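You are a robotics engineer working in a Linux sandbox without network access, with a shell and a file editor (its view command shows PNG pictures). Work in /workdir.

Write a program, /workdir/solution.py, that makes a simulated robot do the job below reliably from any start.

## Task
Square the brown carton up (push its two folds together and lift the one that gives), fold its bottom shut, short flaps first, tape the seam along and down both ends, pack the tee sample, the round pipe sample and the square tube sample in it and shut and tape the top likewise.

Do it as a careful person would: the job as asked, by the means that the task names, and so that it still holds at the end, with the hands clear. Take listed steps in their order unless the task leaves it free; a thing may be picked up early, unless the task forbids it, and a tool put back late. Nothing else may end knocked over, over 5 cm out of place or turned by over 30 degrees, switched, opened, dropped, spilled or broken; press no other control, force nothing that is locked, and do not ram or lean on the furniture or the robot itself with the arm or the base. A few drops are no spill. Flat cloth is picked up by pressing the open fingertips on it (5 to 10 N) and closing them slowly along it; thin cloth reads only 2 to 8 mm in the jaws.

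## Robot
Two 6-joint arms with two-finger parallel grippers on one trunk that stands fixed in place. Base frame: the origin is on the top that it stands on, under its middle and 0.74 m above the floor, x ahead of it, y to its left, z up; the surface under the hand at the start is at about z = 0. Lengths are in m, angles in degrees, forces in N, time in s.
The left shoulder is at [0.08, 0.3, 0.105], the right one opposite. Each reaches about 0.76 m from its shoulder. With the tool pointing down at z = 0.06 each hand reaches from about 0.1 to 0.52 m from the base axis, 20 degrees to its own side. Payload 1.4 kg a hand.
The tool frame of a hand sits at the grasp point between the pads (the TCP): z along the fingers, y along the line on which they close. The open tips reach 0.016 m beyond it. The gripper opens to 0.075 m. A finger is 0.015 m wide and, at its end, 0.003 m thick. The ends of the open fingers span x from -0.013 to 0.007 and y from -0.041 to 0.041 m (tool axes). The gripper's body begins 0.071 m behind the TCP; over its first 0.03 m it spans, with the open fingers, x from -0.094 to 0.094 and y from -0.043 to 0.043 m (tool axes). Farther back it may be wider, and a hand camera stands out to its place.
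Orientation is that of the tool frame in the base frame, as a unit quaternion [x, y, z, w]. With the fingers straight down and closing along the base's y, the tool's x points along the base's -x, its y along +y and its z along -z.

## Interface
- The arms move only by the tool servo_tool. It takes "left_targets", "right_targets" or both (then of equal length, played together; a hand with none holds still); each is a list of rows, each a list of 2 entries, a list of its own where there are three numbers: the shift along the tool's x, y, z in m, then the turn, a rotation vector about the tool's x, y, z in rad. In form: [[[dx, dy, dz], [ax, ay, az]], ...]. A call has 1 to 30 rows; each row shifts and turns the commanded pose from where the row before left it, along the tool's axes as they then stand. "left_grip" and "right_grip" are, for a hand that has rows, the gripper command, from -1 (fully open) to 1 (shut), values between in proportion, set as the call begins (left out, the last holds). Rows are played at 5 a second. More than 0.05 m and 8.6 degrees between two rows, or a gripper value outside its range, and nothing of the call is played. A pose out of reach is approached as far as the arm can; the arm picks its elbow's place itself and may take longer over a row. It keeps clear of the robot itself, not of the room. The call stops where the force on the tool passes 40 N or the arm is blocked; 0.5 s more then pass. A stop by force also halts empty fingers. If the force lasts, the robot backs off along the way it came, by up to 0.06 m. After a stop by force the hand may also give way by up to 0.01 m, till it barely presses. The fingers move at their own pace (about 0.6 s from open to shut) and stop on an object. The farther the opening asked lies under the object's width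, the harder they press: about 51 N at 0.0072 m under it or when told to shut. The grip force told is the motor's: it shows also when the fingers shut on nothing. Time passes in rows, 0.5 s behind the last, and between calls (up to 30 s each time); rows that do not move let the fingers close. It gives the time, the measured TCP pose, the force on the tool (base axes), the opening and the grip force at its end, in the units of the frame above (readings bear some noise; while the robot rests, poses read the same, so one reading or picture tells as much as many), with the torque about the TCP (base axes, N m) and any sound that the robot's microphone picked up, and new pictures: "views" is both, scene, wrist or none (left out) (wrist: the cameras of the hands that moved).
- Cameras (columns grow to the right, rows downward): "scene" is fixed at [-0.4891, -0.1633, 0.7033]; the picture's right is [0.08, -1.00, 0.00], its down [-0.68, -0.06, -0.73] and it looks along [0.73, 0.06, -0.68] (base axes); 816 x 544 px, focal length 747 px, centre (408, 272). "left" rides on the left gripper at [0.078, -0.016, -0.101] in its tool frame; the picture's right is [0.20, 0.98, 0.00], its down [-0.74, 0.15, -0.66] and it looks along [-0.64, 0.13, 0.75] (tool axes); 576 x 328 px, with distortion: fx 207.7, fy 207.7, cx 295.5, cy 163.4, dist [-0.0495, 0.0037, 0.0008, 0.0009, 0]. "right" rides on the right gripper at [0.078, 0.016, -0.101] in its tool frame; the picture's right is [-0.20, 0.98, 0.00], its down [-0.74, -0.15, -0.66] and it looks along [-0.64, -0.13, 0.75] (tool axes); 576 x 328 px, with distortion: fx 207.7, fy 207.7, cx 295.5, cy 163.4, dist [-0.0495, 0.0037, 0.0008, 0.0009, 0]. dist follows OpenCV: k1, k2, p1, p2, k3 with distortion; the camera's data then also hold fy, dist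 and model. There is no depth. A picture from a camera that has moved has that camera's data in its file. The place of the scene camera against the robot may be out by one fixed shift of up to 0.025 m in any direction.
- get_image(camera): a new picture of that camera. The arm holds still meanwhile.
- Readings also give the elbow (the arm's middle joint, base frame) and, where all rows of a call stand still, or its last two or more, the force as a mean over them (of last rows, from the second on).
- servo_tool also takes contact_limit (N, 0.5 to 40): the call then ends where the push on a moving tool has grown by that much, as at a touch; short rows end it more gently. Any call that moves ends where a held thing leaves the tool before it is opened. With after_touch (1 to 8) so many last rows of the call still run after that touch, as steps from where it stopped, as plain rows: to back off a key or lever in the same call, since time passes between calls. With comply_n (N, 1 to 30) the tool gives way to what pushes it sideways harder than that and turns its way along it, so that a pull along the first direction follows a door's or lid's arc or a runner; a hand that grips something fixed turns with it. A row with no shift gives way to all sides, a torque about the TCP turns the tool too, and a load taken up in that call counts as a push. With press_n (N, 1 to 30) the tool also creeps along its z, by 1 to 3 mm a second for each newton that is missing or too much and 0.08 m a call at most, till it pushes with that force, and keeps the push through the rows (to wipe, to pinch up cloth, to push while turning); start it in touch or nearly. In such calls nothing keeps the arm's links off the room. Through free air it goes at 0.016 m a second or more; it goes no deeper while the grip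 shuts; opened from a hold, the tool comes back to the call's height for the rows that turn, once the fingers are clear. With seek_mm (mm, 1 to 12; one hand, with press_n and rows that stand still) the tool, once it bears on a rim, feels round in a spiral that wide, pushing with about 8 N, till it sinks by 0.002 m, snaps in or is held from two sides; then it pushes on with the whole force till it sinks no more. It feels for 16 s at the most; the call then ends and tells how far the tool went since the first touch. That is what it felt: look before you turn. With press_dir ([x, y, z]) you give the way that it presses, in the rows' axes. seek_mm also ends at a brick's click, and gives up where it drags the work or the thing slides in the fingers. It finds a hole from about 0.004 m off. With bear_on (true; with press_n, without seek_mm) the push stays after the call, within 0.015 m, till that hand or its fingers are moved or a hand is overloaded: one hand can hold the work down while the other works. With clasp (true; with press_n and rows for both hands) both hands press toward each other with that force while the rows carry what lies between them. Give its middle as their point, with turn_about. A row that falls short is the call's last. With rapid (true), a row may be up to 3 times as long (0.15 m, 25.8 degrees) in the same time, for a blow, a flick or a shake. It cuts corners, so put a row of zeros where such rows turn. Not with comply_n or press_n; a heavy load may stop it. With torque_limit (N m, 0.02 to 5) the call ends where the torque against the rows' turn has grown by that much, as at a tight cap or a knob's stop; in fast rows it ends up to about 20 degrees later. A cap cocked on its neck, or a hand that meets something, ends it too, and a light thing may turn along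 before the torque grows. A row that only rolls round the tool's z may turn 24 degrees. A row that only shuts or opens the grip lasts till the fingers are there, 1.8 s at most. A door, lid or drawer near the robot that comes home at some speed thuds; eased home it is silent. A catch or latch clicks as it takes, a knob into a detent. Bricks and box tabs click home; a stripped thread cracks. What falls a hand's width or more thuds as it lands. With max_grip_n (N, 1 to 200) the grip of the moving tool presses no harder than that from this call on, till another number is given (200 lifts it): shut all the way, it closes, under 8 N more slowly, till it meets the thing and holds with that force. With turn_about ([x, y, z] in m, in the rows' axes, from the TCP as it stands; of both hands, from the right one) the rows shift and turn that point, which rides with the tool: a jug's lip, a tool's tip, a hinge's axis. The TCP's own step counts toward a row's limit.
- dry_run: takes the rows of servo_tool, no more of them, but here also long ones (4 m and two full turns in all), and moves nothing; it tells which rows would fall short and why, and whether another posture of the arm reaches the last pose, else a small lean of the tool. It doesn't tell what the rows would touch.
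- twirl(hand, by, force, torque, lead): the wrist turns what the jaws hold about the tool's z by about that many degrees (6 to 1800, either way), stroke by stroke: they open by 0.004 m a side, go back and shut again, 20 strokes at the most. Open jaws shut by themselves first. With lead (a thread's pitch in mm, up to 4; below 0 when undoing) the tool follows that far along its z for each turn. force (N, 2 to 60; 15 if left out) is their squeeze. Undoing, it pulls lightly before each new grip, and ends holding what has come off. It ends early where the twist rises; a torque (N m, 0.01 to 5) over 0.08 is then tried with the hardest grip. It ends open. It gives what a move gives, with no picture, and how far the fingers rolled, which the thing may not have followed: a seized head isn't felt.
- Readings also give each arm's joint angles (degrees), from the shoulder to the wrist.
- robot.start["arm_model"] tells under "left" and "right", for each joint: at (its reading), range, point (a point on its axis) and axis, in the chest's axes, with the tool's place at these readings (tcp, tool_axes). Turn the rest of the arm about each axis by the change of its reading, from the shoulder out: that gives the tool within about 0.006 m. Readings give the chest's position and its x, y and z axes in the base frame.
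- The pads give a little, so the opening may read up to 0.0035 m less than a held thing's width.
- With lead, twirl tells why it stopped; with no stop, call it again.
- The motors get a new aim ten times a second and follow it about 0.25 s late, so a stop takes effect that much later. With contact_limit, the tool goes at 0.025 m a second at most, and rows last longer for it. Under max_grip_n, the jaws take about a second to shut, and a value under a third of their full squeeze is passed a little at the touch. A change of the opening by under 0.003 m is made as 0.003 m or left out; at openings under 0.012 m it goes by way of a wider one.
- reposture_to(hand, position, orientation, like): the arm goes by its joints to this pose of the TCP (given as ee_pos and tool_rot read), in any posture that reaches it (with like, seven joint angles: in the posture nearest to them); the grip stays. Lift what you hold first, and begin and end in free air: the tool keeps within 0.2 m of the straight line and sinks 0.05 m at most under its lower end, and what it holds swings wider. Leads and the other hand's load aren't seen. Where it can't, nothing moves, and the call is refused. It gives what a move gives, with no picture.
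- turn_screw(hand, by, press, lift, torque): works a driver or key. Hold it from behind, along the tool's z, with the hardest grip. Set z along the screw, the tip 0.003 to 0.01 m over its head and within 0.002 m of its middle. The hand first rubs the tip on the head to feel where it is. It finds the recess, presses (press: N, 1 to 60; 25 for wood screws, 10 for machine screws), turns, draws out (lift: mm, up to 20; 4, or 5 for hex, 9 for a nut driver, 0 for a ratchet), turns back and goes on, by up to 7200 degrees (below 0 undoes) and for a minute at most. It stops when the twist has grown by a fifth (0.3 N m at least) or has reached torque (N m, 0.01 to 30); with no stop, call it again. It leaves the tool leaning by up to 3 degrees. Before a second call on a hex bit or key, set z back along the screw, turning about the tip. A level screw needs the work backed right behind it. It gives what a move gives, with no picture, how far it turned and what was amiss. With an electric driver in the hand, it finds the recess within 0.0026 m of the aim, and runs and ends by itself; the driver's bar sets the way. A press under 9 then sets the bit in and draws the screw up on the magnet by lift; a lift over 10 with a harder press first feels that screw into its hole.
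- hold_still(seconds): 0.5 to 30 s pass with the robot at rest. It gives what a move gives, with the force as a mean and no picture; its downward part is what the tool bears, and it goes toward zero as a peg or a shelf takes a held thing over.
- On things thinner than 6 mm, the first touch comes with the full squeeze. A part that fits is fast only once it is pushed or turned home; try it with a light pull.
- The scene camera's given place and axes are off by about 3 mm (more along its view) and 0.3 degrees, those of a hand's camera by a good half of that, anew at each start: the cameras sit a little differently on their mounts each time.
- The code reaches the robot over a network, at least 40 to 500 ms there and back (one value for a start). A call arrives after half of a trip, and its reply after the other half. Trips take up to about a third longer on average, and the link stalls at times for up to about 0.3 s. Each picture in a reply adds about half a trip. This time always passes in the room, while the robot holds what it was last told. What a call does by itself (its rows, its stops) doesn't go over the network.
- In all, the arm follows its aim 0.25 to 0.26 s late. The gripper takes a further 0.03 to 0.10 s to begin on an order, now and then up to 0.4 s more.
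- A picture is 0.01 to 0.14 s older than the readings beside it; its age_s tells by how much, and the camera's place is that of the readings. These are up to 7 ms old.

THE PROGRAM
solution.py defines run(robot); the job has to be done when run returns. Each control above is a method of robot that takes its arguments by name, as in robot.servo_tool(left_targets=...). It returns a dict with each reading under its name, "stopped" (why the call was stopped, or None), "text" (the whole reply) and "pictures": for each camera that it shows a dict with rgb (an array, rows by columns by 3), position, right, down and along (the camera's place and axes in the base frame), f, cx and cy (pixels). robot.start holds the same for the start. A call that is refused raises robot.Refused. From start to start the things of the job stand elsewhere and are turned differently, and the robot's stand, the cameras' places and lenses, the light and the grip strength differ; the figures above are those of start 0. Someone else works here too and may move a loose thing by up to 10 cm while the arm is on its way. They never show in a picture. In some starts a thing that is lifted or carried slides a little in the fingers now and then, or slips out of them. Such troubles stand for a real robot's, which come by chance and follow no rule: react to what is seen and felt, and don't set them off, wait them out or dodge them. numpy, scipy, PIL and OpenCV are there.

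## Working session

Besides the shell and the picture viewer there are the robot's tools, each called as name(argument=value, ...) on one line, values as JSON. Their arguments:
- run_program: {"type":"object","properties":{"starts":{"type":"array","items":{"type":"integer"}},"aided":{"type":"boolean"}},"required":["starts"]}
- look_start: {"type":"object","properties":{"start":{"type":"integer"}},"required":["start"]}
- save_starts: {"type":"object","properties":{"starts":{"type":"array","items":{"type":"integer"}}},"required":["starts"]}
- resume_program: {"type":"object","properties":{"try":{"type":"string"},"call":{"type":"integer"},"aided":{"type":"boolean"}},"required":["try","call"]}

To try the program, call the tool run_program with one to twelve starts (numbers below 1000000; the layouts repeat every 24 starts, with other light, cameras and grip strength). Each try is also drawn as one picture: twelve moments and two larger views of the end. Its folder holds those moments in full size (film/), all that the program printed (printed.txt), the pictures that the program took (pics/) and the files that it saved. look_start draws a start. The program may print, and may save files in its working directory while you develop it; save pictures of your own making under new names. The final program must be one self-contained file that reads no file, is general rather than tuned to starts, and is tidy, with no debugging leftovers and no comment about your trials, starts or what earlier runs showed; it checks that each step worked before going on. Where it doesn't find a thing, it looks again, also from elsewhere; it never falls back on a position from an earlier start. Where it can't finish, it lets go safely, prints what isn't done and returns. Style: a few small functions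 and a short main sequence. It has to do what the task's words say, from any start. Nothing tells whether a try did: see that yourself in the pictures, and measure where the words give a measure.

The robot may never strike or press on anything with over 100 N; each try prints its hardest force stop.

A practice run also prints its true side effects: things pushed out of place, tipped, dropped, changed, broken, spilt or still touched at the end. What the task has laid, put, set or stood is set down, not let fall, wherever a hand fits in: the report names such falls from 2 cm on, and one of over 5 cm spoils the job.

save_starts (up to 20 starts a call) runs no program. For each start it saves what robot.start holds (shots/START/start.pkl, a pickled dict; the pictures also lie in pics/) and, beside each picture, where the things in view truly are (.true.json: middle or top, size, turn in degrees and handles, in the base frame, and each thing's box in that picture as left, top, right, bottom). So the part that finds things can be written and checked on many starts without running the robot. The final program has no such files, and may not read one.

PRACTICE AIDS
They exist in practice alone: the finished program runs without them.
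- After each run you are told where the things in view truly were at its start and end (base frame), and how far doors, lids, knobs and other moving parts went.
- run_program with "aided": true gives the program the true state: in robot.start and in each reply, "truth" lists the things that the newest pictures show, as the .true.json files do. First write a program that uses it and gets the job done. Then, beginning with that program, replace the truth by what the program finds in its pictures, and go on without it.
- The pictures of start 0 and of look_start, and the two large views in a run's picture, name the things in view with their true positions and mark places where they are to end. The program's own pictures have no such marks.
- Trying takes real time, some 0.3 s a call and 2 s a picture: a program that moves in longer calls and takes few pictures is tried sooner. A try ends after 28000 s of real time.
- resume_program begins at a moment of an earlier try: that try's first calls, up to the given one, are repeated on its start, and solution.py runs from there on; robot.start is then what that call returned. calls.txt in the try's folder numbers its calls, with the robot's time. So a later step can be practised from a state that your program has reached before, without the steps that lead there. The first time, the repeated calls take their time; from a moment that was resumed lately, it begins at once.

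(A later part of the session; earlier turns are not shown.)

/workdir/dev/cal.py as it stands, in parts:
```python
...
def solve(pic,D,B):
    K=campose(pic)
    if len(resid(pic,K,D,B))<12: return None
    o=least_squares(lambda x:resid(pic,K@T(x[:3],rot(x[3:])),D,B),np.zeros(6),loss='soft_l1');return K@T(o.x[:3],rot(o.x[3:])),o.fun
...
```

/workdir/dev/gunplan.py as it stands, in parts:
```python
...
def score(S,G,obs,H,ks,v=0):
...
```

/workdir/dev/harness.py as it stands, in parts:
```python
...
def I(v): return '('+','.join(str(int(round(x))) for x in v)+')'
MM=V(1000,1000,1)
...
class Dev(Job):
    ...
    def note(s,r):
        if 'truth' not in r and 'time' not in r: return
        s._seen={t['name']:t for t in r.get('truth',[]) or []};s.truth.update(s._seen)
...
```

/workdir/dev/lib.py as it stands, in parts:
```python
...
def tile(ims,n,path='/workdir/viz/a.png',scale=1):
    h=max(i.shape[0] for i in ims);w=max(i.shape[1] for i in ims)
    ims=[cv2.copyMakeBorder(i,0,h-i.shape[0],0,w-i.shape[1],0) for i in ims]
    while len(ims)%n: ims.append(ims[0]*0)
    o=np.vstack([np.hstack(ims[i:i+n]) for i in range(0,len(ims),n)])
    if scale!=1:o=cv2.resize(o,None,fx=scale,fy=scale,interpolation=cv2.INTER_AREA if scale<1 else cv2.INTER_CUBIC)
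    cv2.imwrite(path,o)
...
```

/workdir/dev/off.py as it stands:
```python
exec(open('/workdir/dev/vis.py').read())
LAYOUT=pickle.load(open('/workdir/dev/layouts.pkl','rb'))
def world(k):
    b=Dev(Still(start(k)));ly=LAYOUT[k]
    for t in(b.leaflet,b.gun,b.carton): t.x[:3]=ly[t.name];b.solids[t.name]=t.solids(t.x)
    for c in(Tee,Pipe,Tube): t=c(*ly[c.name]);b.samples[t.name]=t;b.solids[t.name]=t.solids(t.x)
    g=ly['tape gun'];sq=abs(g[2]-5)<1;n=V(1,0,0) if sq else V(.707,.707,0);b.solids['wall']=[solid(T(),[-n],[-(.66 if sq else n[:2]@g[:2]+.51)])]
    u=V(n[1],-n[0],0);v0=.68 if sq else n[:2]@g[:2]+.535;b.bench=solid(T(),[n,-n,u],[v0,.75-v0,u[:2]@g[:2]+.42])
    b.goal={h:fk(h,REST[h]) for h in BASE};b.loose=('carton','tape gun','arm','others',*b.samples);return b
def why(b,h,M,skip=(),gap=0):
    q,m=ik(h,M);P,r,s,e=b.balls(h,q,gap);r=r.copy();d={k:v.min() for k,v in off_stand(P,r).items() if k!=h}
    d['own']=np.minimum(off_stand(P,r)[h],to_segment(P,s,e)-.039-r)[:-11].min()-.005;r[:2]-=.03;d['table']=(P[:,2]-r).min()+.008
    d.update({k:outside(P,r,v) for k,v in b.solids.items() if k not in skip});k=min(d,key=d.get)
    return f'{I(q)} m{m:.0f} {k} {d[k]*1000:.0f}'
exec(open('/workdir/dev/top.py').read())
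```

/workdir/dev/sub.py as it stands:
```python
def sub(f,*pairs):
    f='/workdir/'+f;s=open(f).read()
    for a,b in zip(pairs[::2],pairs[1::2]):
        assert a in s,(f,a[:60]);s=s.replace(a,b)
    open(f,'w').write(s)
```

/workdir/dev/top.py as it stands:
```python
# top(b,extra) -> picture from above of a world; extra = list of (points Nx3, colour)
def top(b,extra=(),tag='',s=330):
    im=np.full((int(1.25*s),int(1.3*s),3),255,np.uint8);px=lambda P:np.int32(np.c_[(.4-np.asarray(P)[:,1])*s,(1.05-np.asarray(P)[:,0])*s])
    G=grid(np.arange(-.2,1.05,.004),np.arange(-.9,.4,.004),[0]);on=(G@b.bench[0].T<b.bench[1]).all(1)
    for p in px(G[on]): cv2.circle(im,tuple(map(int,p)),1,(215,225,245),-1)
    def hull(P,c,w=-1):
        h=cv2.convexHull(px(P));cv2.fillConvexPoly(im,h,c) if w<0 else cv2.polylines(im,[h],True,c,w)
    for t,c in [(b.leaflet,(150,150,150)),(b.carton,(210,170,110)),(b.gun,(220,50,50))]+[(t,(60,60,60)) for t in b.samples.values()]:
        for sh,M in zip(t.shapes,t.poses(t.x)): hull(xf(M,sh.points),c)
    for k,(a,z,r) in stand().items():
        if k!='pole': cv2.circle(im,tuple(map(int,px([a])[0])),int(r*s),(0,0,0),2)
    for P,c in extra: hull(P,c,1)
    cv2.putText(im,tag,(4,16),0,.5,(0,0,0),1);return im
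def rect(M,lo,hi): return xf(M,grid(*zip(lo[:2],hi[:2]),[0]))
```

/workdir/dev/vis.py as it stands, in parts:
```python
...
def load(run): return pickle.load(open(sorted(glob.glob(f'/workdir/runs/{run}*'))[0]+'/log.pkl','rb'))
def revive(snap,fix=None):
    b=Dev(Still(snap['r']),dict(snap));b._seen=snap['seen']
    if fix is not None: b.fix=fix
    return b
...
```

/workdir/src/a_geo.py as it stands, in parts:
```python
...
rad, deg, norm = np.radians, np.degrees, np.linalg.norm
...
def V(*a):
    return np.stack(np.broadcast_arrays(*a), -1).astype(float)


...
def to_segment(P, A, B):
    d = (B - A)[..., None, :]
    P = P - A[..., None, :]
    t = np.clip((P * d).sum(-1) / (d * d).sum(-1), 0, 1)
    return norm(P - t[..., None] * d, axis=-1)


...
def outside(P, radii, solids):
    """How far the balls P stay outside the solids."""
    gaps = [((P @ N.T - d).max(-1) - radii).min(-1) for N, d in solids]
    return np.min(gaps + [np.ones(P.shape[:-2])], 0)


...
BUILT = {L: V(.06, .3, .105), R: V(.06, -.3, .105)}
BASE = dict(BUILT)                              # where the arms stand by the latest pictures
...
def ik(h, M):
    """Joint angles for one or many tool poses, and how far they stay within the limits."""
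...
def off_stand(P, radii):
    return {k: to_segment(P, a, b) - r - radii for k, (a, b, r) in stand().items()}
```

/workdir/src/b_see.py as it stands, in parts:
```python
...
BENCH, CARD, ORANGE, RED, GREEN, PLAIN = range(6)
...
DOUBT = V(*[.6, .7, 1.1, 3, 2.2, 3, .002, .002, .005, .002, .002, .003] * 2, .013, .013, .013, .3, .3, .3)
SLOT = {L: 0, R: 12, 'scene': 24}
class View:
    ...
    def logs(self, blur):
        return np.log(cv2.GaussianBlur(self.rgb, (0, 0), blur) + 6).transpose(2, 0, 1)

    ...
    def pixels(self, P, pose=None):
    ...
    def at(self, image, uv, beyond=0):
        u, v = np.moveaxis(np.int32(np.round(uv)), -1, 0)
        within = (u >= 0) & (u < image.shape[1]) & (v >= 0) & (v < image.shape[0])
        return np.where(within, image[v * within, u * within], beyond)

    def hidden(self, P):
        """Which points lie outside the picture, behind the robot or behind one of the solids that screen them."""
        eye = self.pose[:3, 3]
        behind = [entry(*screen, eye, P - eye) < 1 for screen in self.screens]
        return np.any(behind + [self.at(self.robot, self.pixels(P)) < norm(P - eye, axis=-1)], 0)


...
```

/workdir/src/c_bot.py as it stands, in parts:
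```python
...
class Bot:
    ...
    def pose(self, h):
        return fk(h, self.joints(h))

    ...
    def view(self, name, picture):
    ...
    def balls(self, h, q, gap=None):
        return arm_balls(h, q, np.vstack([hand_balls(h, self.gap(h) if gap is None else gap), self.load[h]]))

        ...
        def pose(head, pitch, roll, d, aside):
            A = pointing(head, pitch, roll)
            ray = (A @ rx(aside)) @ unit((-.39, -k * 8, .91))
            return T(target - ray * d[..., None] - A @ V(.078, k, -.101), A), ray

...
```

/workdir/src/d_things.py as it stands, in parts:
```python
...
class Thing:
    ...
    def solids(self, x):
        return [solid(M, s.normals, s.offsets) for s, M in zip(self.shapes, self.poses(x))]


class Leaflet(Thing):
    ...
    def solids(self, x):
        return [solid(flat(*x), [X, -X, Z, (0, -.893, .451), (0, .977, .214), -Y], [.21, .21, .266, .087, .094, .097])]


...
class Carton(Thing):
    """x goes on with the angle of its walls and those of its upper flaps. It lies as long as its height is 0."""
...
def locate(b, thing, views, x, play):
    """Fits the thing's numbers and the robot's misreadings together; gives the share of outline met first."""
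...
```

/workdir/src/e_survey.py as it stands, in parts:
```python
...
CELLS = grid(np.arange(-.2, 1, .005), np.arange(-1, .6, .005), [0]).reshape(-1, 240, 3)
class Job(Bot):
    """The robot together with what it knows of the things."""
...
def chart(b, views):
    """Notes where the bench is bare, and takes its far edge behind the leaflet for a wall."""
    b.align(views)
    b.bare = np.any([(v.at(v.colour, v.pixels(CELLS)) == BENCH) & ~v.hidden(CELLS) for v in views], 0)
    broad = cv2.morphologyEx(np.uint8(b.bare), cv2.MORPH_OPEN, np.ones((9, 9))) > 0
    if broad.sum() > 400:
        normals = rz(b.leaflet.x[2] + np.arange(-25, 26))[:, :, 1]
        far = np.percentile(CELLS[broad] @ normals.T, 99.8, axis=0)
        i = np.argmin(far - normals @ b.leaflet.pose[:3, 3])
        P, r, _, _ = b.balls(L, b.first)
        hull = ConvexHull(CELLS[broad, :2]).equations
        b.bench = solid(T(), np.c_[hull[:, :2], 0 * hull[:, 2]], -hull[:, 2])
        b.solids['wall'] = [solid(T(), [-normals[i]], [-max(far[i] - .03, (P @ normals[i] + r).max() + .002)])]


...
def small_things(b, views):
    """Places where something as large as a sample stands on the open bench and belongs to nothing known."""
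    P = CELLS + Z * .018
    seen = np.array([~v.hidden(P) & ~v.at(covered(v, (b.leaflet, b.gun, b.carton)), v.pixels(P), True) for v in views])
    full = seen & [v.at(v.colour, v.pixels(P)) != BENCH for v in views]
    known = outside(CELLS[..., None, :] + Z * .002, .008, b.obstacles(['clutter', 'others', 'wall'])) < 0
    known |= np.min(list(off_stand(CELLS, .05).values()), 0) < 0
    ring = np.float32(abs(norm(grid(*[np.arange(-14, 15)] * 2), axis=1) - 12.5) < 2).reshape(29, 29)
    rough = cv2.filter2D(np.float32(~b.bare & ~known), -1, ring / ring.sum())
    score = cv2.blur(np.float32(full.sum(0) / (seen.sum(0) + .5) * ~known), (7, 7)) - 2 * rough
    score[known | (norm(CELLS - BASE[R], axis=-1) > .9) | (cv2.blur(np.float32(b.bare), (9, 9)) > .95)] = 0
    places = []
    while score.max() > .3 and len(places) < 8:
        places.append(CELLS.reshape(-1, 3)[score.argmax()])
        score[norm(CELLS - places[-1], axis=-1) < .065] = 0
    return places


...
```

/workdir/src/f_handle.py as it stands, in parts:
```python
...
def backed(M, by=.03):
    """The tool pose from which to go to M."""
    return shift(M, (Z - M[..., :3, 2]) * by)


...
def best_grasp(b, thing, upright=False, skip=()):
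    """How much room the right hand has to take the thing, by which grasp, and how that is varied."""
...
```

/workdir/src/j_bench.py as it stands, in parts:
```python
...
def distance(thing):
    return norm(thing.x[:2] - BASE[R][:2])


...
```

View /workdir/viz/a.png

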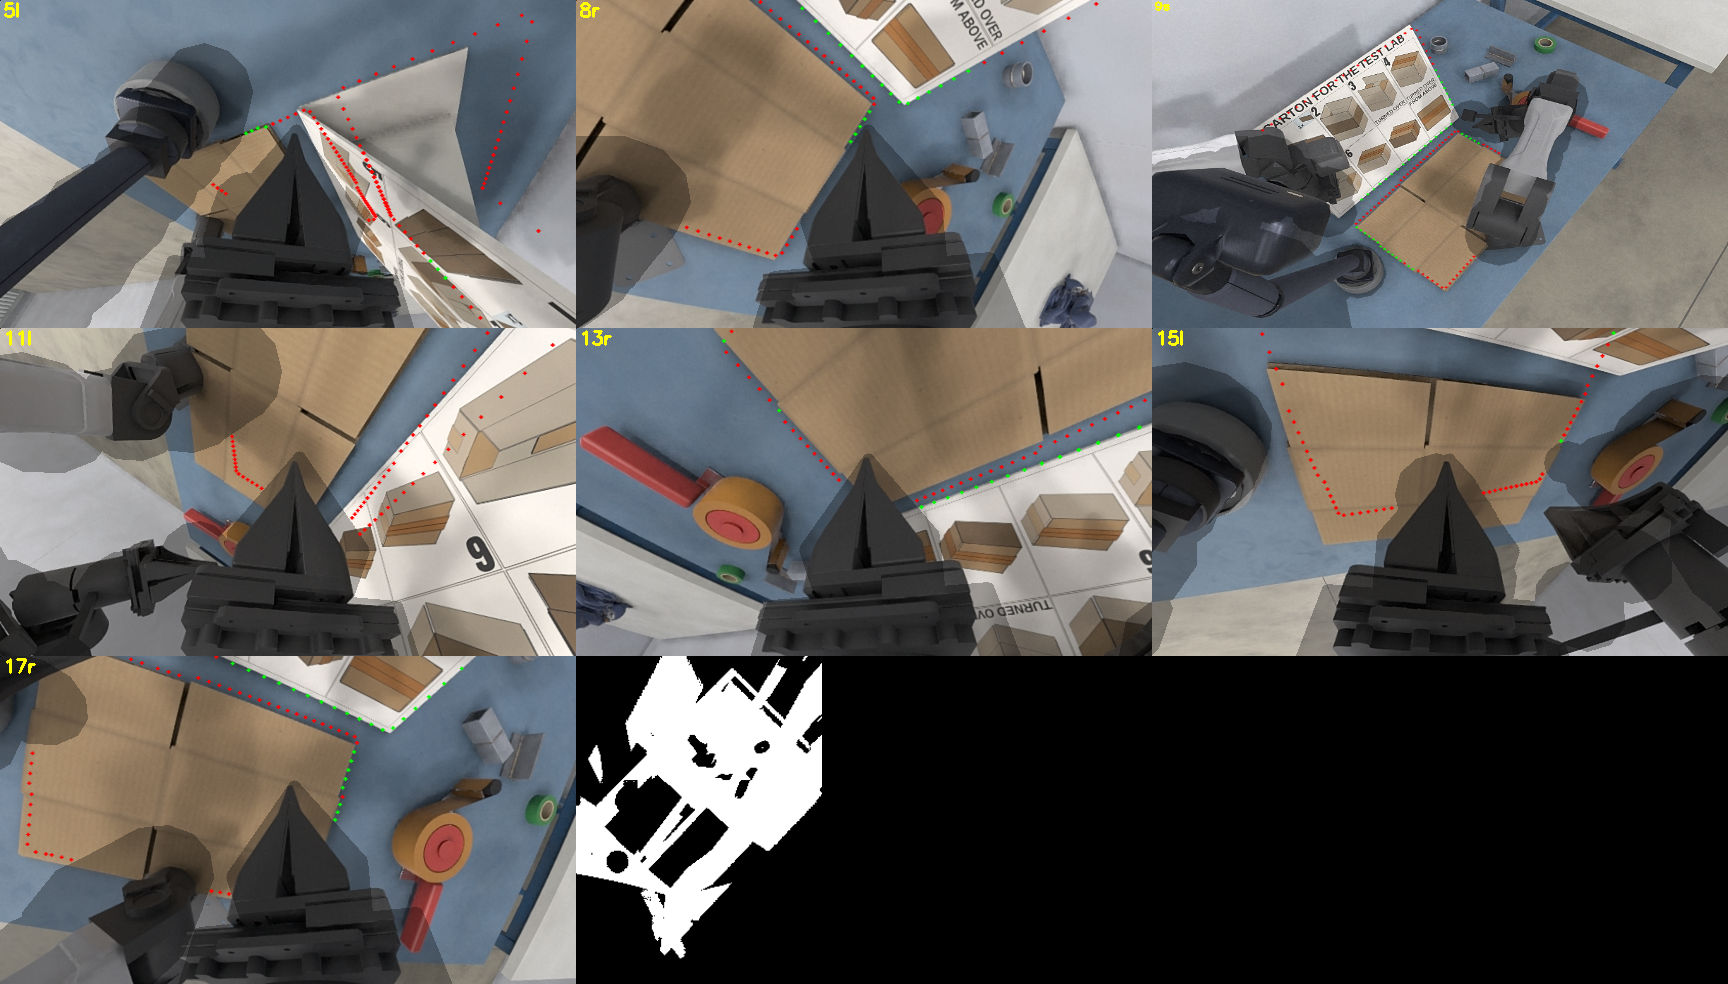

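```bash
cd /workdir && ls runs | sed 's/_.*//' | uniq -c | tail -22 | tr '\n' ' '; cat > dev/t3.py <<'E'
exec(open('/workdir/dev/off.py').read())
VERB=False
for d in sorted(x for p in sys.argv[1].split(',') for x in glob.glob('/workdir/runs/'+p+'*')):
    lg=pickle.load(open(d+'/log.pkl','rb'));es=lg['views'][:11]
    if not es or es[0][0]: continue
    b0=revive(es[0][3]);tints={};vs=[]
    for e in es:
        bb=revive(e[3],0*DOUBT);BASE.update(BUILT);bb.tints=tints;v=Job.view(bb,e[1],dict(e[2],rgb=cv2.imdecode(e[2]['rgb'],1)));v.n=e[0];vs.append(v)
    k=int(d.split('start')[1])%24;x0=np.r_[LAYOUT[k]['carton'],2,0,0,0,0];o=[]
    t=Carton(*x0)
    for sub_,play in((vs[:6],.1),(vs[6:],.04),(vs[6:],.08),(vs,.04),(vs,.08)):
        s,x,fix,dbt=locate(b0,t,sub_,x0+np.r_[.01,.005,1,0,0,0,0,0],play)
        m=fix@np.linalg.solve(b0.doubt,fix)
        o.append(f'{s:.2f} m{m:3.0f} {I((x-x0)[:2]*1000):9s}')
    print(d[-11:],*o,I(fix[:6]),I(fix[12:18]),sep=' | ')
E
time python3 dev/t3.py 086,085
```

```text
      6 065       5 066       4 067       2 068       1 069       1 070       1 071       1 072       1 073       1 074       1 075       1 076       1 077       1 078       1 079       1 080       1 081       1 082       1 083       1 084       4 085      12 086 /085_start0 | 0.96 m  6 (1,-2)    | 0.95 m  6 (1,-1)    | 0.95 m  6 (1,-1)    | 0.94 m  9 (2,-1)    | 0.94 m  9 (2,-1)    | (0,1,0,2,0,1) | (1,0,0,0,1,-4)
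/085_start1 | 0.95 m  8 (0,1)     | 0.94 m  9 (8,3)     | 0.94 m  9 (8,3)     | 0.95 m 16 (1,-1)    | 0.95 m 17 (1,-1)    | (0,1,-1,-6,-4,-4) | (0,-1,1,-1,0,-1)
085_start10 | 0.95 m  6 (2,-3)    | 0.95 m  4 (0,-7)    | 0.95 m  4 (0,-7)    | 0.98 m 14 (-4,-5)   | 0.98 m 14 (-4,-5)   | (-1,1,1,-1,-2,0) | (0,0,0,2,0,2)
085_start12 | 0.90 m  8 (3,0)     | 0.94 m 10 (2,0)     | 0.94 m 10 (2,0)     | 0.91 m 13 (0,0)     | 0.91 m 13 (0,0)     | (0,0,0,2,1,-2) | (0,0,0,4,3,-1)
/086_start0 | 0.96 m  6 (2,-3)    | 0.94 m  4 (1,1)     | 0.94 m  4 (1,0)     | 0.95 m  8 (1,-1)    | 0.95 m  8 (1,-1)    | (0,0,0,1,0,1) | (0,0,0,0,1,-4)
/086_start1 | 0.93 m  8 (-1,2)    | 0.94 m  9 (7,4)     | 0.94 m  9 (7,4)     | 0.94 m 16 (2,0)     | 0.94 m 15 (2,0)     | (0,1,-1,-6,-3,-5) | (0,0,0,0,0,-1)
086_start11 | 0.94 m  3 (0,4)     | 0.94 m  5 (-1,5)    | 0.94 m  5 (-1,5)    | 0.97 m  9 (-2,7)    | 0.97 m  9 (-2,7)    | (0,0,0,2,1,3) | (0,0,0,-2,-1,0)
086_start13 | 0.96 m  7 (0,2)     | 0.94 m  4 (1,4)     | 0.94 m  4 (1,4)     | 0.97 m 11 (2,3)     | 0.97 m 11 (2,3)     | (0,0,0,0,-1,5) | (0,-1,0,-1,-1,0)
086_start19 | 0.94 m 10 (-1,-1)   | 0.95 m 10 (-2,2)    | 0.95 m 10 (-2,2)    | 0.95 m 15 (0,-1)    | 0.95 m 15 (0,-1)    | (1,0,1,5,4,1) | (0,-1,0,0,-1,2)
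/086_start2 | 0.93 m  6 (1,0)     | 0.90 m  6 (1,0)     | 0.89 m  6 (1,0)     | 0.92 m  8 (1,1)     | 0.92 m  8 (1,1)     | (0,0,0,1,2,-2) | (0,0,0,-2,0,4)
086_start23 | 0.92 m  4 (1,-1)    | 0.93 m  4 (2,0)     | 0.93 m  4 (2,0)     | 0.94 m  8 (1,-1)    | 0.94 m  8 (1,-1)    | (0,1,1,0,0,2) | (0,0,1,1,0,-4)
/086_start3 | 0.93 m  5 (-1,-4)   | 0.94 m  6 (0,-5)    | 0.94 m  6 (0,-5)    | 0.96 m  8 (0,-4)    | 0.96 m  8 (0,-4)    | (0,0,0,3,-2,2) | (0,0,0,-2,0,2)
/086_start4 | 0.94 m  5 (3,-4)    | 0.94 m  3 (2,-3)    | 0.94 m  3 (2,-3)    | 0.96 m  7 (2,-2)    | 0.96 m  7 (2,-2)    | (0,0,0,2,0,1) | (0,0,0,1,-1,-1)
/086_start5 | 0.93 m  6 (4,-4)    | 0.93 m  8 (2,3)     | 0.93 m  8 (2,3)     | 0.93 m 15 (1,-1)    | 0.94 m 15 (0,-1)    | (1,1,0,-2,3,1) | (0,0,0,3,-1,2)
/086_start6 | 0.96 m  6 (1,-2)    | 0.94 m  6 (-2,-1)   | 0.94 m  6 (-2,-1)   | 0.97 m  8 (-1,-2)   | 0.97 m  8 (-1,-2)   | (0,1,0,3,-1,0) | (0,0,0,1,0,0)
/086_start9 | 0.91 m 10 (3,0)     | 0.94 m  7 (1,-3)    | 0.94 m  7 (1,-3)    | 0.94 m 15 (1,-2)    | 0.94 m 15 (1,-2)    | (-1,0,1,3,-2,0) | (0,0,0,-1,0,-1)
real	1m51.430s
user	2m20.633s
sys	0m1.043s
```

```bash
cd /workdir && cat > dev/t4.py <<'E'
exec(open('/workdir/dev/off.py').read())
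VERB=False;ims=[]
for d in sorted(x for p in sys.argv[1].split(',') for x in glob.glob('/workdir/runs/'+p+'*')):
    lg=pickle.load(open(d+'/log.pkl','rb'));es=lg['views'][:12]
    if not es or es[0][0]: continue
    b0=revive(es[0][3]);tints={};vs=[]
    k=int(d.split('start')[1])%24;x0=np.r_[LAYOUT[k]['carton'],2,0,0,0,0];o=[]
    def mk(fix):
        vs=[]
        for e in es:
            bb=revive(e[3],fix);BASE.update({h:BUILT[h]+fix[SLOT[h]+6:][:3] for h in BASE});bb.tints=tints;v=Job.view(bb,e[1],dict(e[2],rgb=cv2.imdecode(e[2]['rgb'],1)));v.n=e[0];vs.append(v)
        return vs
    vs=mk(0*DOUBT);s,x,fix,dbt=locate(b0,Carton(*x0),vs[6:11],x0+np.r_[.025,.005,1,0,0,0,0,0],.04)
    s2,x,fix,dbt=locate(b0,Carton(*x0),vs,x,.04)
    vs=mk(fix);b=revive(es[-1][3],fix);BASE.update({h:BUILT[h]+fix[SLOT[h]+6:][:3] for h in BASE})
    for t in(b.leaflet,b.gun,b.carton): t.x[:3]=LAYOUT[k][t.name];note(b,t)
    chart(b,vs);P=small_things(b,vs);tr=[LAYOUT[k][c.name][:2] for c in(Tee,Pipe,Tube)]
    print(d[-11:],f'{s:.2f} {s2:.2f}',len(P),[next((i for i,p in enumerate(P) if norm(p[:2]-t)<.04),None) for t in tr])
    im=cv2.cvtColor(np.uint8(b.bare*160),cv2.COLOR_GRAY2BGR);px=lambda p:(int((p[0]+.2)/.005),int((p[1]+1)/.005))
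    for p in P: cv2.circle(im,px(p),3,(0,0,255),-1)
    for p in tr: cv2.circle(im,px(p),7,(0,255,0),1)
    on=(CELLS@b.bench[0].T<b.bench[1]).all(-1);cv2.drawContours(im,cv2.findContours(np.uint8(on),0,1)[0],-1,(255,200,0),1)
    im=im[::-1].copy();cv2.putText(im,str(k),(3,16),0,.6,(0,255,255),1);ims.append(im)
tile(ims,7)
E
time python3 dev/t4.py 086,085_start10,085_start12
```

```text
085_start10 0.95 0.97 8 [2, 1, 0]
085_start12 0.94 0.92 8 [2, 3, 1]
/086_start0 0.94 0.95 8 [3, 0, 6]
/086_start1 0.94 0.94 8 [0, 2, 1]
086_start11 0.94 0.96 8 [1, 0, 5]
086_start13 0.94 0.97 8 [2, 3, 0]
086_start19 0.96 0.95 8 [3, 1, 2]
/086_start2 0.90 0.92 8 [1, 0, 3]
086_start23 0.93 0.93 8 [1, 3, 2]
/086_start3 0.95 0.96 8 [2, 0, 1]
/086_start4 0.94 0.95 8 [2, 3, 1]
/086_start5 0.92 0.93 8 [3, 1, 2]
/086_start6 0.94 0.97 8 [0, 1, 2]
/086_start9 0.93 0.94 8 [2, None, 0]
real	0m58.200s
user	1m8.853s
sys	0m0.912s
```

View /workdir/viz/a.png

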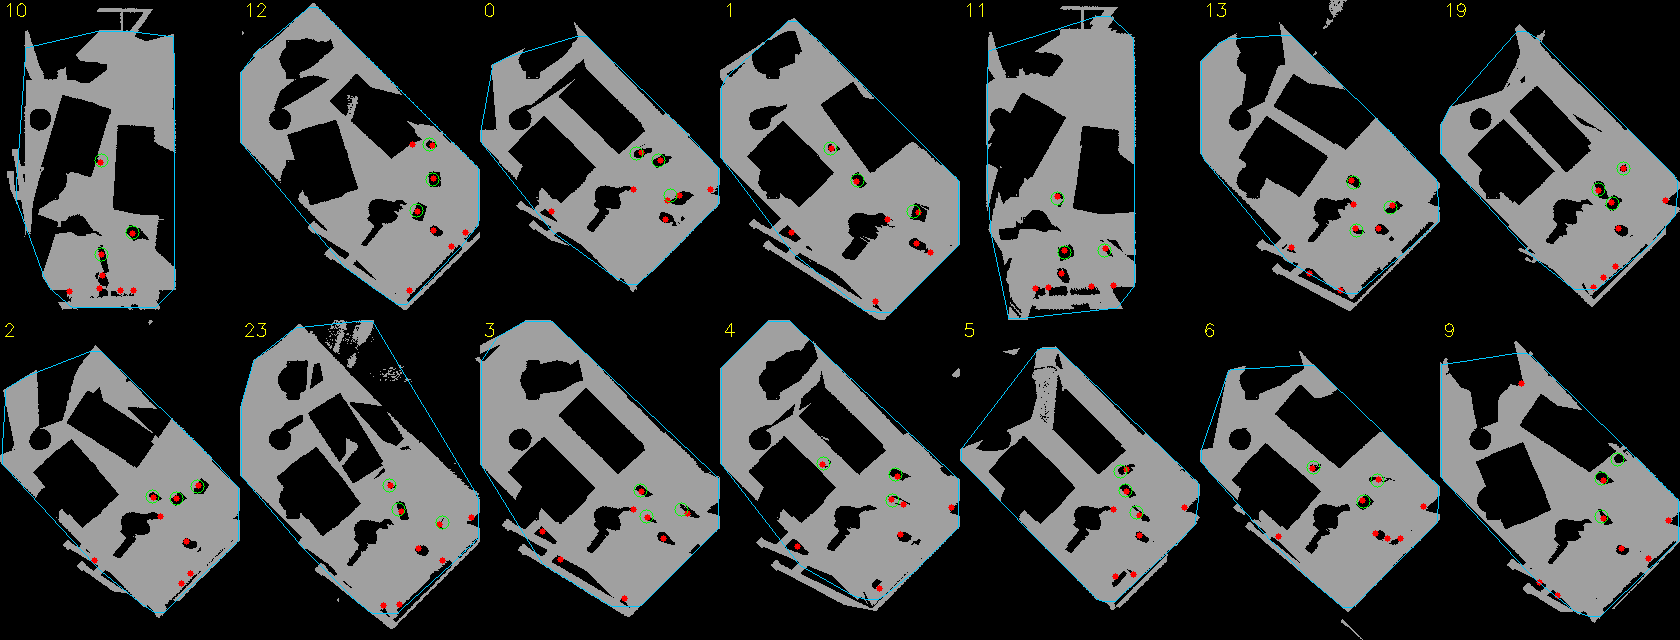

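```bash
cd /workdir && cat > /tmp/e1.py <<'E'
exec(open('dev/sub.py').read())
sub('src/e_survey.py','''    b.bare = np.any([(v.at(v.colour, v.pixels(CELLS)) == BENCH) & ~v.hidden(CELLS) for v in views], 0)
    broad = cv2.morphologyEx(np.uint8(b.bare), cv2.MORPH_OPEN, np.ones((9, 9))) > 0
''','''    blue = np.max([v.at(np.subtract(*v.logs(1)[::-2]), v.pixels(CELLS)) * ~v.hidden(CELLS) for v in views], 0)
    b.bare = blue > .19
    broad = cv2.morphologyEx(np.uint8(blue > .28), cv2.MORPH_OPEN, np.ones((9, 9))) > 0
''','''    known |= np.min(list(off_stand(CELLS, .05).values()), 0) < 0
''','''    known |= np.min(list(off_stand(CELLS, .05).values()), 0) < 0
    known |= outside(CELLS[..., None, :], 0, [b.bench]) > -.015
''')
E
python3 /tmp/e1.py; python3 dev/t4.py 086,085_start10,085_start12
```

```text
085_start10 0.95 0.97 8 [7, 5, 3]
085_start12 0.94 0.92 8 [4, None, 2]
/086_start0 0.94 0.95 8 [4, 0, None]
/086_start1 0.94 0.94 8 [0, 3, 2]
086_start11 0.94 0.96 8 [1, 0, None]
086_start13 0.94 0.97 8 [3, 4, 1]
086_start19 0.96 0.95 8 [None, 1, 2]
/086_start2 0.90 0.92 8 [2, 1, 3]
086_start23 0.93 0.93 8 [2, 5, 3]
/086_start3 0.95 0.96 8 [3, 1, 2]
/086_start4 0.94 0.95 8 [4, 7, 2]
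/086_start5 0.92 0.93 8 [4, 2, 3]
/086_start6 0.94 0.97 8 [1, 2, 3]
/086_start9 0.93 0.94 8 [None, None, 3]
```

View /workdir/viz/a.png

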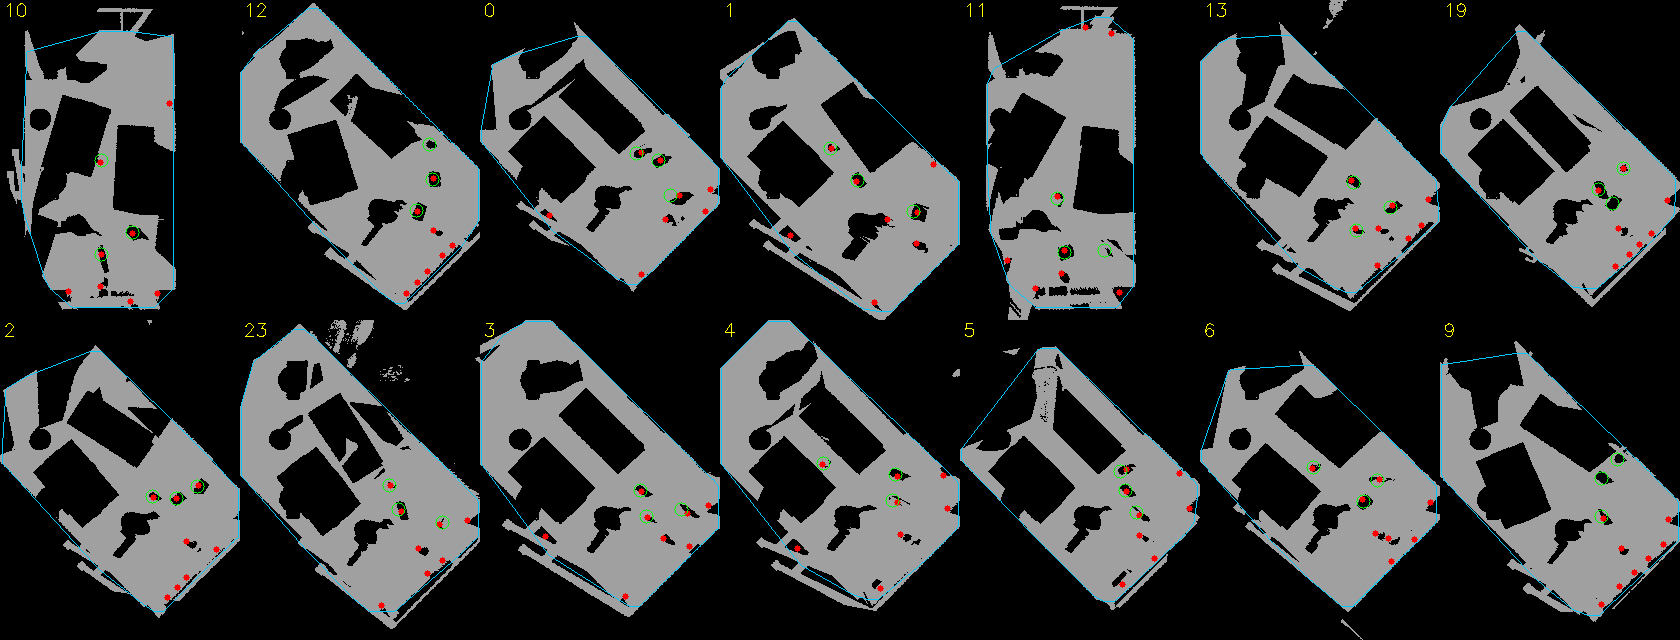

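```bash
cd /workdir && cat > /tmp/e1.py <<'E'
exec(open('dev/sub.py').read())
sub('src/e_survey.py','''    known |= outside(CELLS[..., None, :], 0, [b.bench]) > -.015
''','''    known |= outside(CELLS[..., None, :], -.025, b.solids['wall']) < 0
''','''    score[known | (norm(CELLS - BASE[R], axis=-1) > .9) | (cv2.blur(np.float32(b.bare), (9, 9)) > .95)] = 0
''','''    score[known | (outside(CELLS[..., None, :], 0, [b.bench]) > -.03) | (norm(CELLS - BASE[R], axis=-1) > .9)] = 0
    score[cv2.blur(np.float32(b.bare), (9, 9)) > .97] = 0
''','len(places) < 8','len(places) < 10')
E
python3 /tmp/e1.py; python3 dev/t4.py 086,085_start10,085_start12
```

```text
085_start10 0.95 0.97 10 [3, 2, 1]
085_start12 0.94 0.92 10 [2, 4, 1]
/086_start0 0.94 0.95 10 [3, 0, 6]
/086_start1 0.94 0.94 10 [0, 2, 1]
086_start11 0.94 0.96 10 [1, 0, 4]
086_start13 0.94 0.97 10 [2, 3, 0]
086_start19 0.96 0.95 10 [3, 1, 2]
/086_start2 0.90 0.92 10 [2, 1, 3]
086_start23 0.93 0.93 10 [1, 3, 2]
/086_start3 0.95 0.96 10 [2, 0, 1]
/086_start4 0.94 0.95 10 [2, 4, 1]
/086_start5 0.92 0.93 10 [3, 1, 2]
/086_start6 0.94 0.97 9 [0, 1, 2]
/086_start9 0.93 0.94 10 [2, 9, 0]
```

View /workdir/viz/a.png

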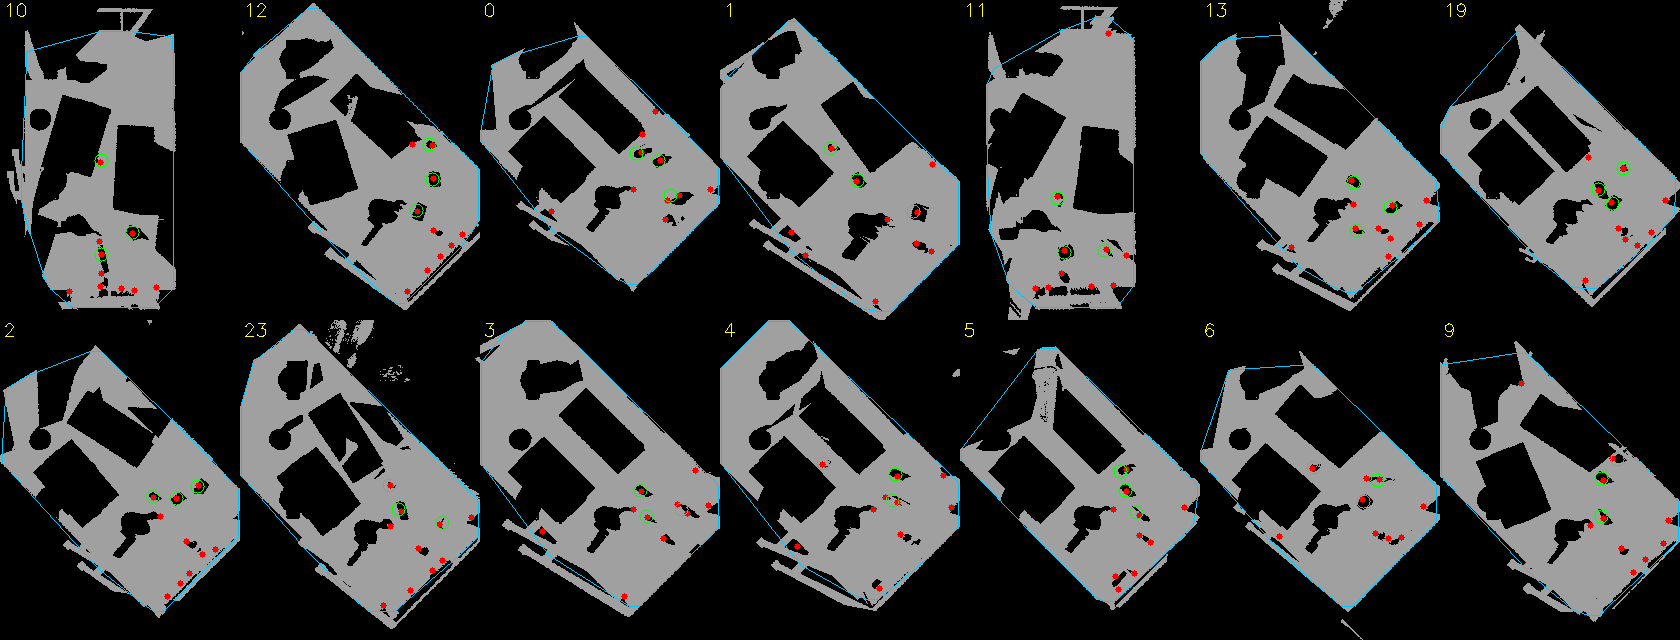

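```bash
cd /workdir && for s in 1 2; do echo "=== $s"; grep -v "^#[0-9]* (\|^#[0-9]* pin\|^#[0-9]* in \|^#pins\|^#way\|^#stop\|^#ID\|^#tint" runs/086_start$s/printed.txt | sed 's/ W[0-9].*//' | cut -c1-190 | sed -n '7,70p'; done
```

```text
=== 1
== s0 @37 t94
== leaflet @37 t94
TROUBLE #38 the right hand cannot reach there ['make_room:2077', 'draw_near:1999', 'pick:1244', 'approach:1194', 'bring:1166']
#45 find carton 3v 0.83 (98,-171,-45,1,0,0,-1,-1)  err (2,0)(0,-1)
== leaflet @45 t111
TROUBLE #46 the right hand cannot reach there ['make_room:2077', 'draw_near:1999', 'pick:1244', 'approach:1194', 'bring:1166']
#53 find carton 3v 0.83 (97,-172,-45,1,0,0,-1,-1)  err (1,0)(0,-1)
== leaflet @53 t121
TROUBLE #54 the right hand cannot reach there ['make_room:2077', 'draw_near:1999', 'pick:1244', 'approach:1194', 'bring:1166']
ENOUGH
== end @54 t124

                                                                                                                                                                                              
=== 2
== s0 @29 t72
#leaflet left (428,47,-37,74,28) 0.02
   dry every row is in reach
#35 find leaflet 3v 0.45 (357,53,-33)  err (1,3)(0)
! room #41 left -0.009
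! room #43 left -0.009
! room #44 left -0.009
! room #46 left -0.009
! room #47 left -0.009
#48 edge |l p(154,102,69) e(-1,-7,3) a(-1,0,-1) F(-2,1,-1) g3
! room #48 left -0.07
#49 slid |l p(231,117,68) e(1,1,1) a(-1,1,0) F(-3,-1,0) g3
! room #49 left -0.009
   dry left hand would fall short: row 3, 4, 5 (row 3: the arm would meet the robot's body; short by 0.008 m and 0.0 degrees; no clear posture reaches the last pose from here; it does with t
   dry left hand would fall short: row 3, 4, 5 (row 3: the arm would meet the robot's body; short by 0.008 m and 0.0 degrees; no clear posture reaches the last pose from here; it does with t
   dry left hand would fall short: row 3, 4, 5 (row 3: the arm would meet the robot's body; short by 0.008 m and 0.0 degrees; no clear posture reaches the last pose from here; it does with t
   dry left hand would fall short: row 3, 4, 5 (row 3: the arm would meet the robot's body; short by 0.009 m and 0.0 degrees; no clear posture reaches the last pose from here; it does with t
   dry left hand would fall short: row 3, 4, 5 (row 3: the arm would meet the robot's body; short by 0.009 m and 0.0 degrees; no clear posture reaches the last pose from here; it does with t
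TROUBLE #55 the arms would meet the robot ['make_room:2075', 'move_leaflet:1956', 'move:629', 'play:2259', 'play:606']
! room #55 left -0.007
#63 find carton 3v 0.79 (127,-162,-49,2,0,1,-1,0)  err (0,0)(0,0)
== leaflet @63 t115
#68 find tape gun 3v 0.77 (435,-445,50)  err (-1,0)(0)
#grasp tape gun (0,0,80,0) 0.012
#76 grip |r p(408,-503,22) e(-1,1,-1) a(0,0,0) F(-2,2,3) g22
#hold 0.61 (-2,-1,1,1,-1,5)
#rake square tube sample (-24,19,12,192) 0.015
#82 hover |r p(792,-241,299) e(-3,4,6) a(0,0,0) F(-16,-2,-4) g22
#88 hook 0.016 |r p(793,-242,229) e(-3,3,7) a(0,-1,0) F(0,0,0) g22
#90 raked |r p(640,-187,229) e(3,-4,-8) a(-1,0,-1) F(12,2,-7) g22
#spot tape gun (388,-553,30) 0.012
#102 set |r p(348,-604,24) e(0,-1,1) a(0,0,0) F(-8,8,-1) g22
#109 NOT FOUND square tube sample 3v
#112 NOT FOUND square tube sample 5v
#116 NOT FOUND square tube sample 7v
#119 NOT FOUND square tube sample 9v
#122 NOT FOUND square tube sample 11v
#125 find square tube sample 13v 0.41 (497,-127,-35)  err (-245,45)(-31)
TROUBLE #126 the right hand cannot reach there ['make_room:2082', 'bring_closer:2022', 'pick:1244', 'approach:1194', 'bring:1166']
#133 find carton 3v 0.79 (126,-163,-49,2,0,1,-1,1)  err (-1,0)(0,0)
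#leaflet left (504,78,-41,139,15) 0.02
#139 find leaflet 3v 0.40 (410,36,-35)  err (0,0)(0)
#leaflet left (500,55,-38,133,20) 0.021
#144 find leaflet 3v 0.39 (410,37,-35)  err (0,1)(0)
#150 edge |l p(223,119,118) e(-2,-2,-1) a(-1,1,0) F(-2,-1,3) g3
! room #150 left -0.054
! room #151 left -0.04
#152 slid |l p(316,147,118) e(-4,-1,0) a(-1,1,-1) F(-6,-2,-4) g3
#157 find leaflet 3v 0.39 (488,38,-41)  err (0,-1)(0)
== leaflet @157 t278
== s1 @157 t278
#163 find carton 3v 0.91 (125,-161,-49,2,0,1,-1,0)  err (-2,1)(0,0)
#180 find carton 3v 0.90 (246,-179,-55,2,0,1,-1,-1)  err (-1,0)(0,0)
#185 find carton 3v 0.94 (245,-179,-55,2,0,1,0,0)  err (-2,0)(0,0)
   dry left hand would fall short: row 1, 2, 3 (row 1: the arm would meet the robot's body; short by 0.019 m and 4.0 degrees; no clear posture reaches the last pose from here; it does with t
   >>#197 ["left hand out of reach, approached as far as the arm can: row 2 (row 2: the arm would meet the robot's body; short by 0.004 m and 1.0 degrees)"]
TROUBLE #198 a move was stopped: None ['square_up:1452', 'push_folds:1393', 'press:646', 'move:629', 'play:2259']
ENOUGH
== end @198 t332

                                                                                                                                                                                              
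```

```bash
cd /workdir && cat > dev/t5.py <<'E'
exec(open('/workdir/dev/off.py').read())
for k in LAY:
    b=world(k);room,g,x=best_grasp(b,b.gun);M=b.gun.pose@g.pose(*x)
    print(k,I(b.gun.x*MM),f'{distance(b.gun):.3f}',round(room,3),I(x*V(1000,1,1,1)),why(b,R,M,('tape gun',),.06),'|',why(b,R,backed(M),('tape gun',),.06))
E
python3 dev/t5.py
```

```text
0 (401,-410,50) 0.358 0.012 (0,0,80,0) (-30,22,101,60,10,105) m13 table 46 | (-30,19,90,73,10,106) m12 carton 101
1 (471,-551,50) 0.482 -0.005 (-1,0,95,27) (-45,49,59,72,-5,117) m1 table 42 | (-45,50,43,87,-5,116) m1 carton 87
2 (436,-445,50) 0.403 0.012 (0,0,80,0) (-32,32,86,65,10,103) m15 table 46 | (-32,30,74,78,10,104) m10 carton 100
3 (401,-410,50) 0.358 0.012 (0,0,80,0) (-30,22,101,60,10,105) m13 table 46 | (-30,19,90,73,10,106) m12 carton 101
4 (401,-410,50) 0.358 0.012 (0,0,80,0) (-30,22,101,60,10,105) m13 table 46 | (-30,19,90,73,10,106) m12 carton 101
5 (401,-410,50) 0.358 0.012 (0,0,80,0) (-30,22,101,60,10,105) m13 table 46 | (-30,19,90,73,10,106) m12 carton 101
6 (401,-410,50) 0.358 0.012 (0,0,80,0) (-30,22,101,60,10,105) m13 table 46 | (-30,19,90,73,10,106) m12 carton 86
7 (401,-410,50) 0.358 0.012 (0,0,80,0) (-30,22,101,60,10,105) m13 table 46 | (-30,19,90,73,10,106) m12 carton 101
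8 (401,-410,50) 0.358 0.012 (0,0,80,0) (-30,22,101,60,10,105) m13 table 46 | (-30,19,90,73,10,106) m12 carton 101
9 (401,-480,50) 0.386 0.012 (0,0,80,0) (-39,30,89,62,10,96) m22 table 46 | (-39,28,78,75,10,97) m13 carton 100
10 (144,-523,5) 0.238 0.012 (0,0,80,0) (-88,-1,128,53,10,92) m26 table 46 | (-87,-5,118,68,10,93) m20 table 106
11 (144,-523,5) 0.238 0.012 (0,0,80,0) (-88,-1,128,53,10,92) m26 table 46 | (-87,-5,118,68,10,93) m20 table 106
12 (471,-480,50) 0.449 0.006 (0,0,85,4) (-35,42,70,69,5,104) m14 table 46 | (-35,41,57,83,5,105) m5 carton 92
13 (401,-480,50) 0.386 0.012 (0,0,80,0) (-39,30,89,62,10,96) m22 table 46 | (-39,28,78,75,10,97) m13 carton 91
14 (471,-480,50) 0.449 0.006 (0,0,85,4) (-35,42,70,69,5,104) m14 table 46 | (-35,41,57,83,5,105) m5 carton 94
15 (471,-480,50) 0.449 0.006 (0,0,85,4) (-35,42,70,69,5,104) m14 table 46 | (-35,41,57,83,5,105) m5 carton 95
16 (471,-551,50) 0.482 -0.005 (-1,0,95,27) (-45,49,59,72,-5,117) m1 table 42 | (-45,50,43,87,-5,116) m1 carton 87
17 (471,-480,50) 0.449 0.006 (0,0,85,4) (-35,42,70,69,5,104) m14 table 46 | (-35,41,57,83,5,105) m5 carton 93
18 (401,-410,50) 0.358 0.012 (0,0,80,0) (-30,22,101,60,10,105) m13 table 46 | (-30,19,90,73,10,106) m12 carton 101
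19 (401,-480,50) 0.386 0.012 (0,0,80,0) (-39,30,89,62,10,96) m22 table 46 | (-39,28,78,75,10,97) m13 carton 101
20 (401,-410,50) 0.358 0.012 (0,0,80,0) (-30,22,101,60,10,105) m13 table 46 | (-30,19,90,73,10,106) m12 carton 99
22 (144,-523,5) 0.238 0.012 (0,0,80,0) (-88,-1,128,53,10,92) m26 table 46 | (-87,-5,118,68,10,93) m20 table 106
23 (401,-480,50) 0.386 0.012 (0,0,80,0) (-39,30,89,62,10,96) m22 table 46 | (-39,28,78,75,10,97) m13 carton 93
```

```bash
cd /workdir && cat > dev/t6.py <<'E'
exec(open('/workdir/dev/off.py').read())
def parts(b,h,q,gap=0):
    P,r,s,e=b.balls(h,q,gap);d={k:v for k,v in off_stand(P,r).items() if k!=h}
    d['ownfoot']=off_stand(P,r)[h][:-11]-.005;d['upper']=(to_segment(P,s,e)-.039-r)[:-11]-.005
    return ' '.join(f'{k}:{v.min()*1000:.0f}[{v.argmin()}]' for k,v in d.items() if v.min()<.04)
if __name__=='__main__':
  lg=load(sys.argv[1]);h=sys.argv[2]
  for e in lg['log']:
    if int(sys.argv[3])<=e['n']<=int(sys.argv[4]):
        b=revive(lg['marks']['s0']);BASE.update(BUILT);q=ik(h,e['sent'][h])[0];print(e['n'],I(e['sent'][h][:3,3]*1000),I(q),parts(b,h,q,e['r'][h+'_finger_gap']),I(e['fix'][SLOT[h]:][:6]),I(e['fix'][SLOT[h]+6:][:3]*1000))
E
python3 dev/t6.py 086_start2 left 47 56;python3 dev/t6.py 086_start2 left 193 197; grep -h "dry.*short" runs/086_start*/printed.txt | cut -c1-130 | sed 's/row [0-9, ]*(row [0-9]*://; s/short by.*//' | sort | uniq -c; grep -c "dry.*short" runs/086_start*/printed.txt | tr '\n' ' '
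```

```text
47 (155,111,60) (-81,-73,172,21,-33,-42) ownfoot:12[8] upper:13[8] (0,0,0,1,2,-3) (5,6,-2)
48 (158,97,87) (-81,-71,170,17,-33,-42) ownfoot:27[8] upper:28[8] (0,0,0,1,2,-3) (5,6,-2)
49 (158,97,87) (-81,-71,170,17,-33,-42) ownfoot:27[8] upper:28[8] (0,0,0,1,2,-3) (5,6,-2)
50 (241,109,87) (-36,-54,170,-5,11,-20)  (0,0,0,1,2,-3) (5,6,-2)
51 (237,109,83) (-37,-54,170,-4,10,-21)  (0,0,0,1,2,-3) (5,6,-2)
52 (237,109,83) (-37,-54,170,-4,10,-21)  (0,0,0,1,2,-3) (5,6,-2)
53 (237,109,83) (-37,-54,170,-4,10,-21)  (0,0,0,1,2,-3) (5,6,-2)
54 (237,109,83) (-37,-54,170,-4,10,-21)  (0,0,0,1,2,-3) (5,6,-2)
55 (237,109,83) (-37,-54,170,-4,10,-21)  (0,0,0,1,2,-3) (5,6,-2)
56 (237,109,83) (-37,-54,170,-4,10,-21)  (0,0,0,1,2,-3) (5,6,-2)
193 (173,-83,12) (-66,9,135,-3,3,-82) foot:34[6] pole:35[6] (0,0,1,0,2,-2) (4,6,1)
194 (174,-83,8) (-66,10,136,-4,3,-82) foot:32[6] pole:35[6] (0,0,1,0,2,-2) (4,6,1)
195 (174,-83,4) (-66,10,136,-5,3,-82) foot:31[6] pole:35[6] (0,0,1,0,2,-2) (4,6,1)
196 (174,-83,4) (-66,10,136,-5,3,-82) foot:31[6] pole:35[6] (0,0,1,0,2,-2) (4,6,1)
197 (174,-83,4) (-66,10,136,-5,3,-82) foot:31[6] pole:35[6] (0,0,1,0,2,-2) (4,6,1)
     17    dry left hand would fall short:  the arm would meet the other arm; 
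     10    dry left hand would fall short:  the arm would meet the robot's body; 
      5    dry right hand would fall short:  the arm would meet the other arm; 
runs/086_start0/printed.txt:0 runs/086_start1/printed.txt:0 runs/086_start11/printed.txt:17 runs/086_start13/printed.txt:0 runs/086_start19/printed.txt:5 runs/086_start2/printed.txt:6 runs/086_start23/printed.txt:1 runs/086_start3/printed.txt:1 runs/086_start4/printed.txt:0 runs/086_start5/printed.txt:1 runs/086_start6/printed.txt:1 runs/086_start9/printed.txt:0 
```

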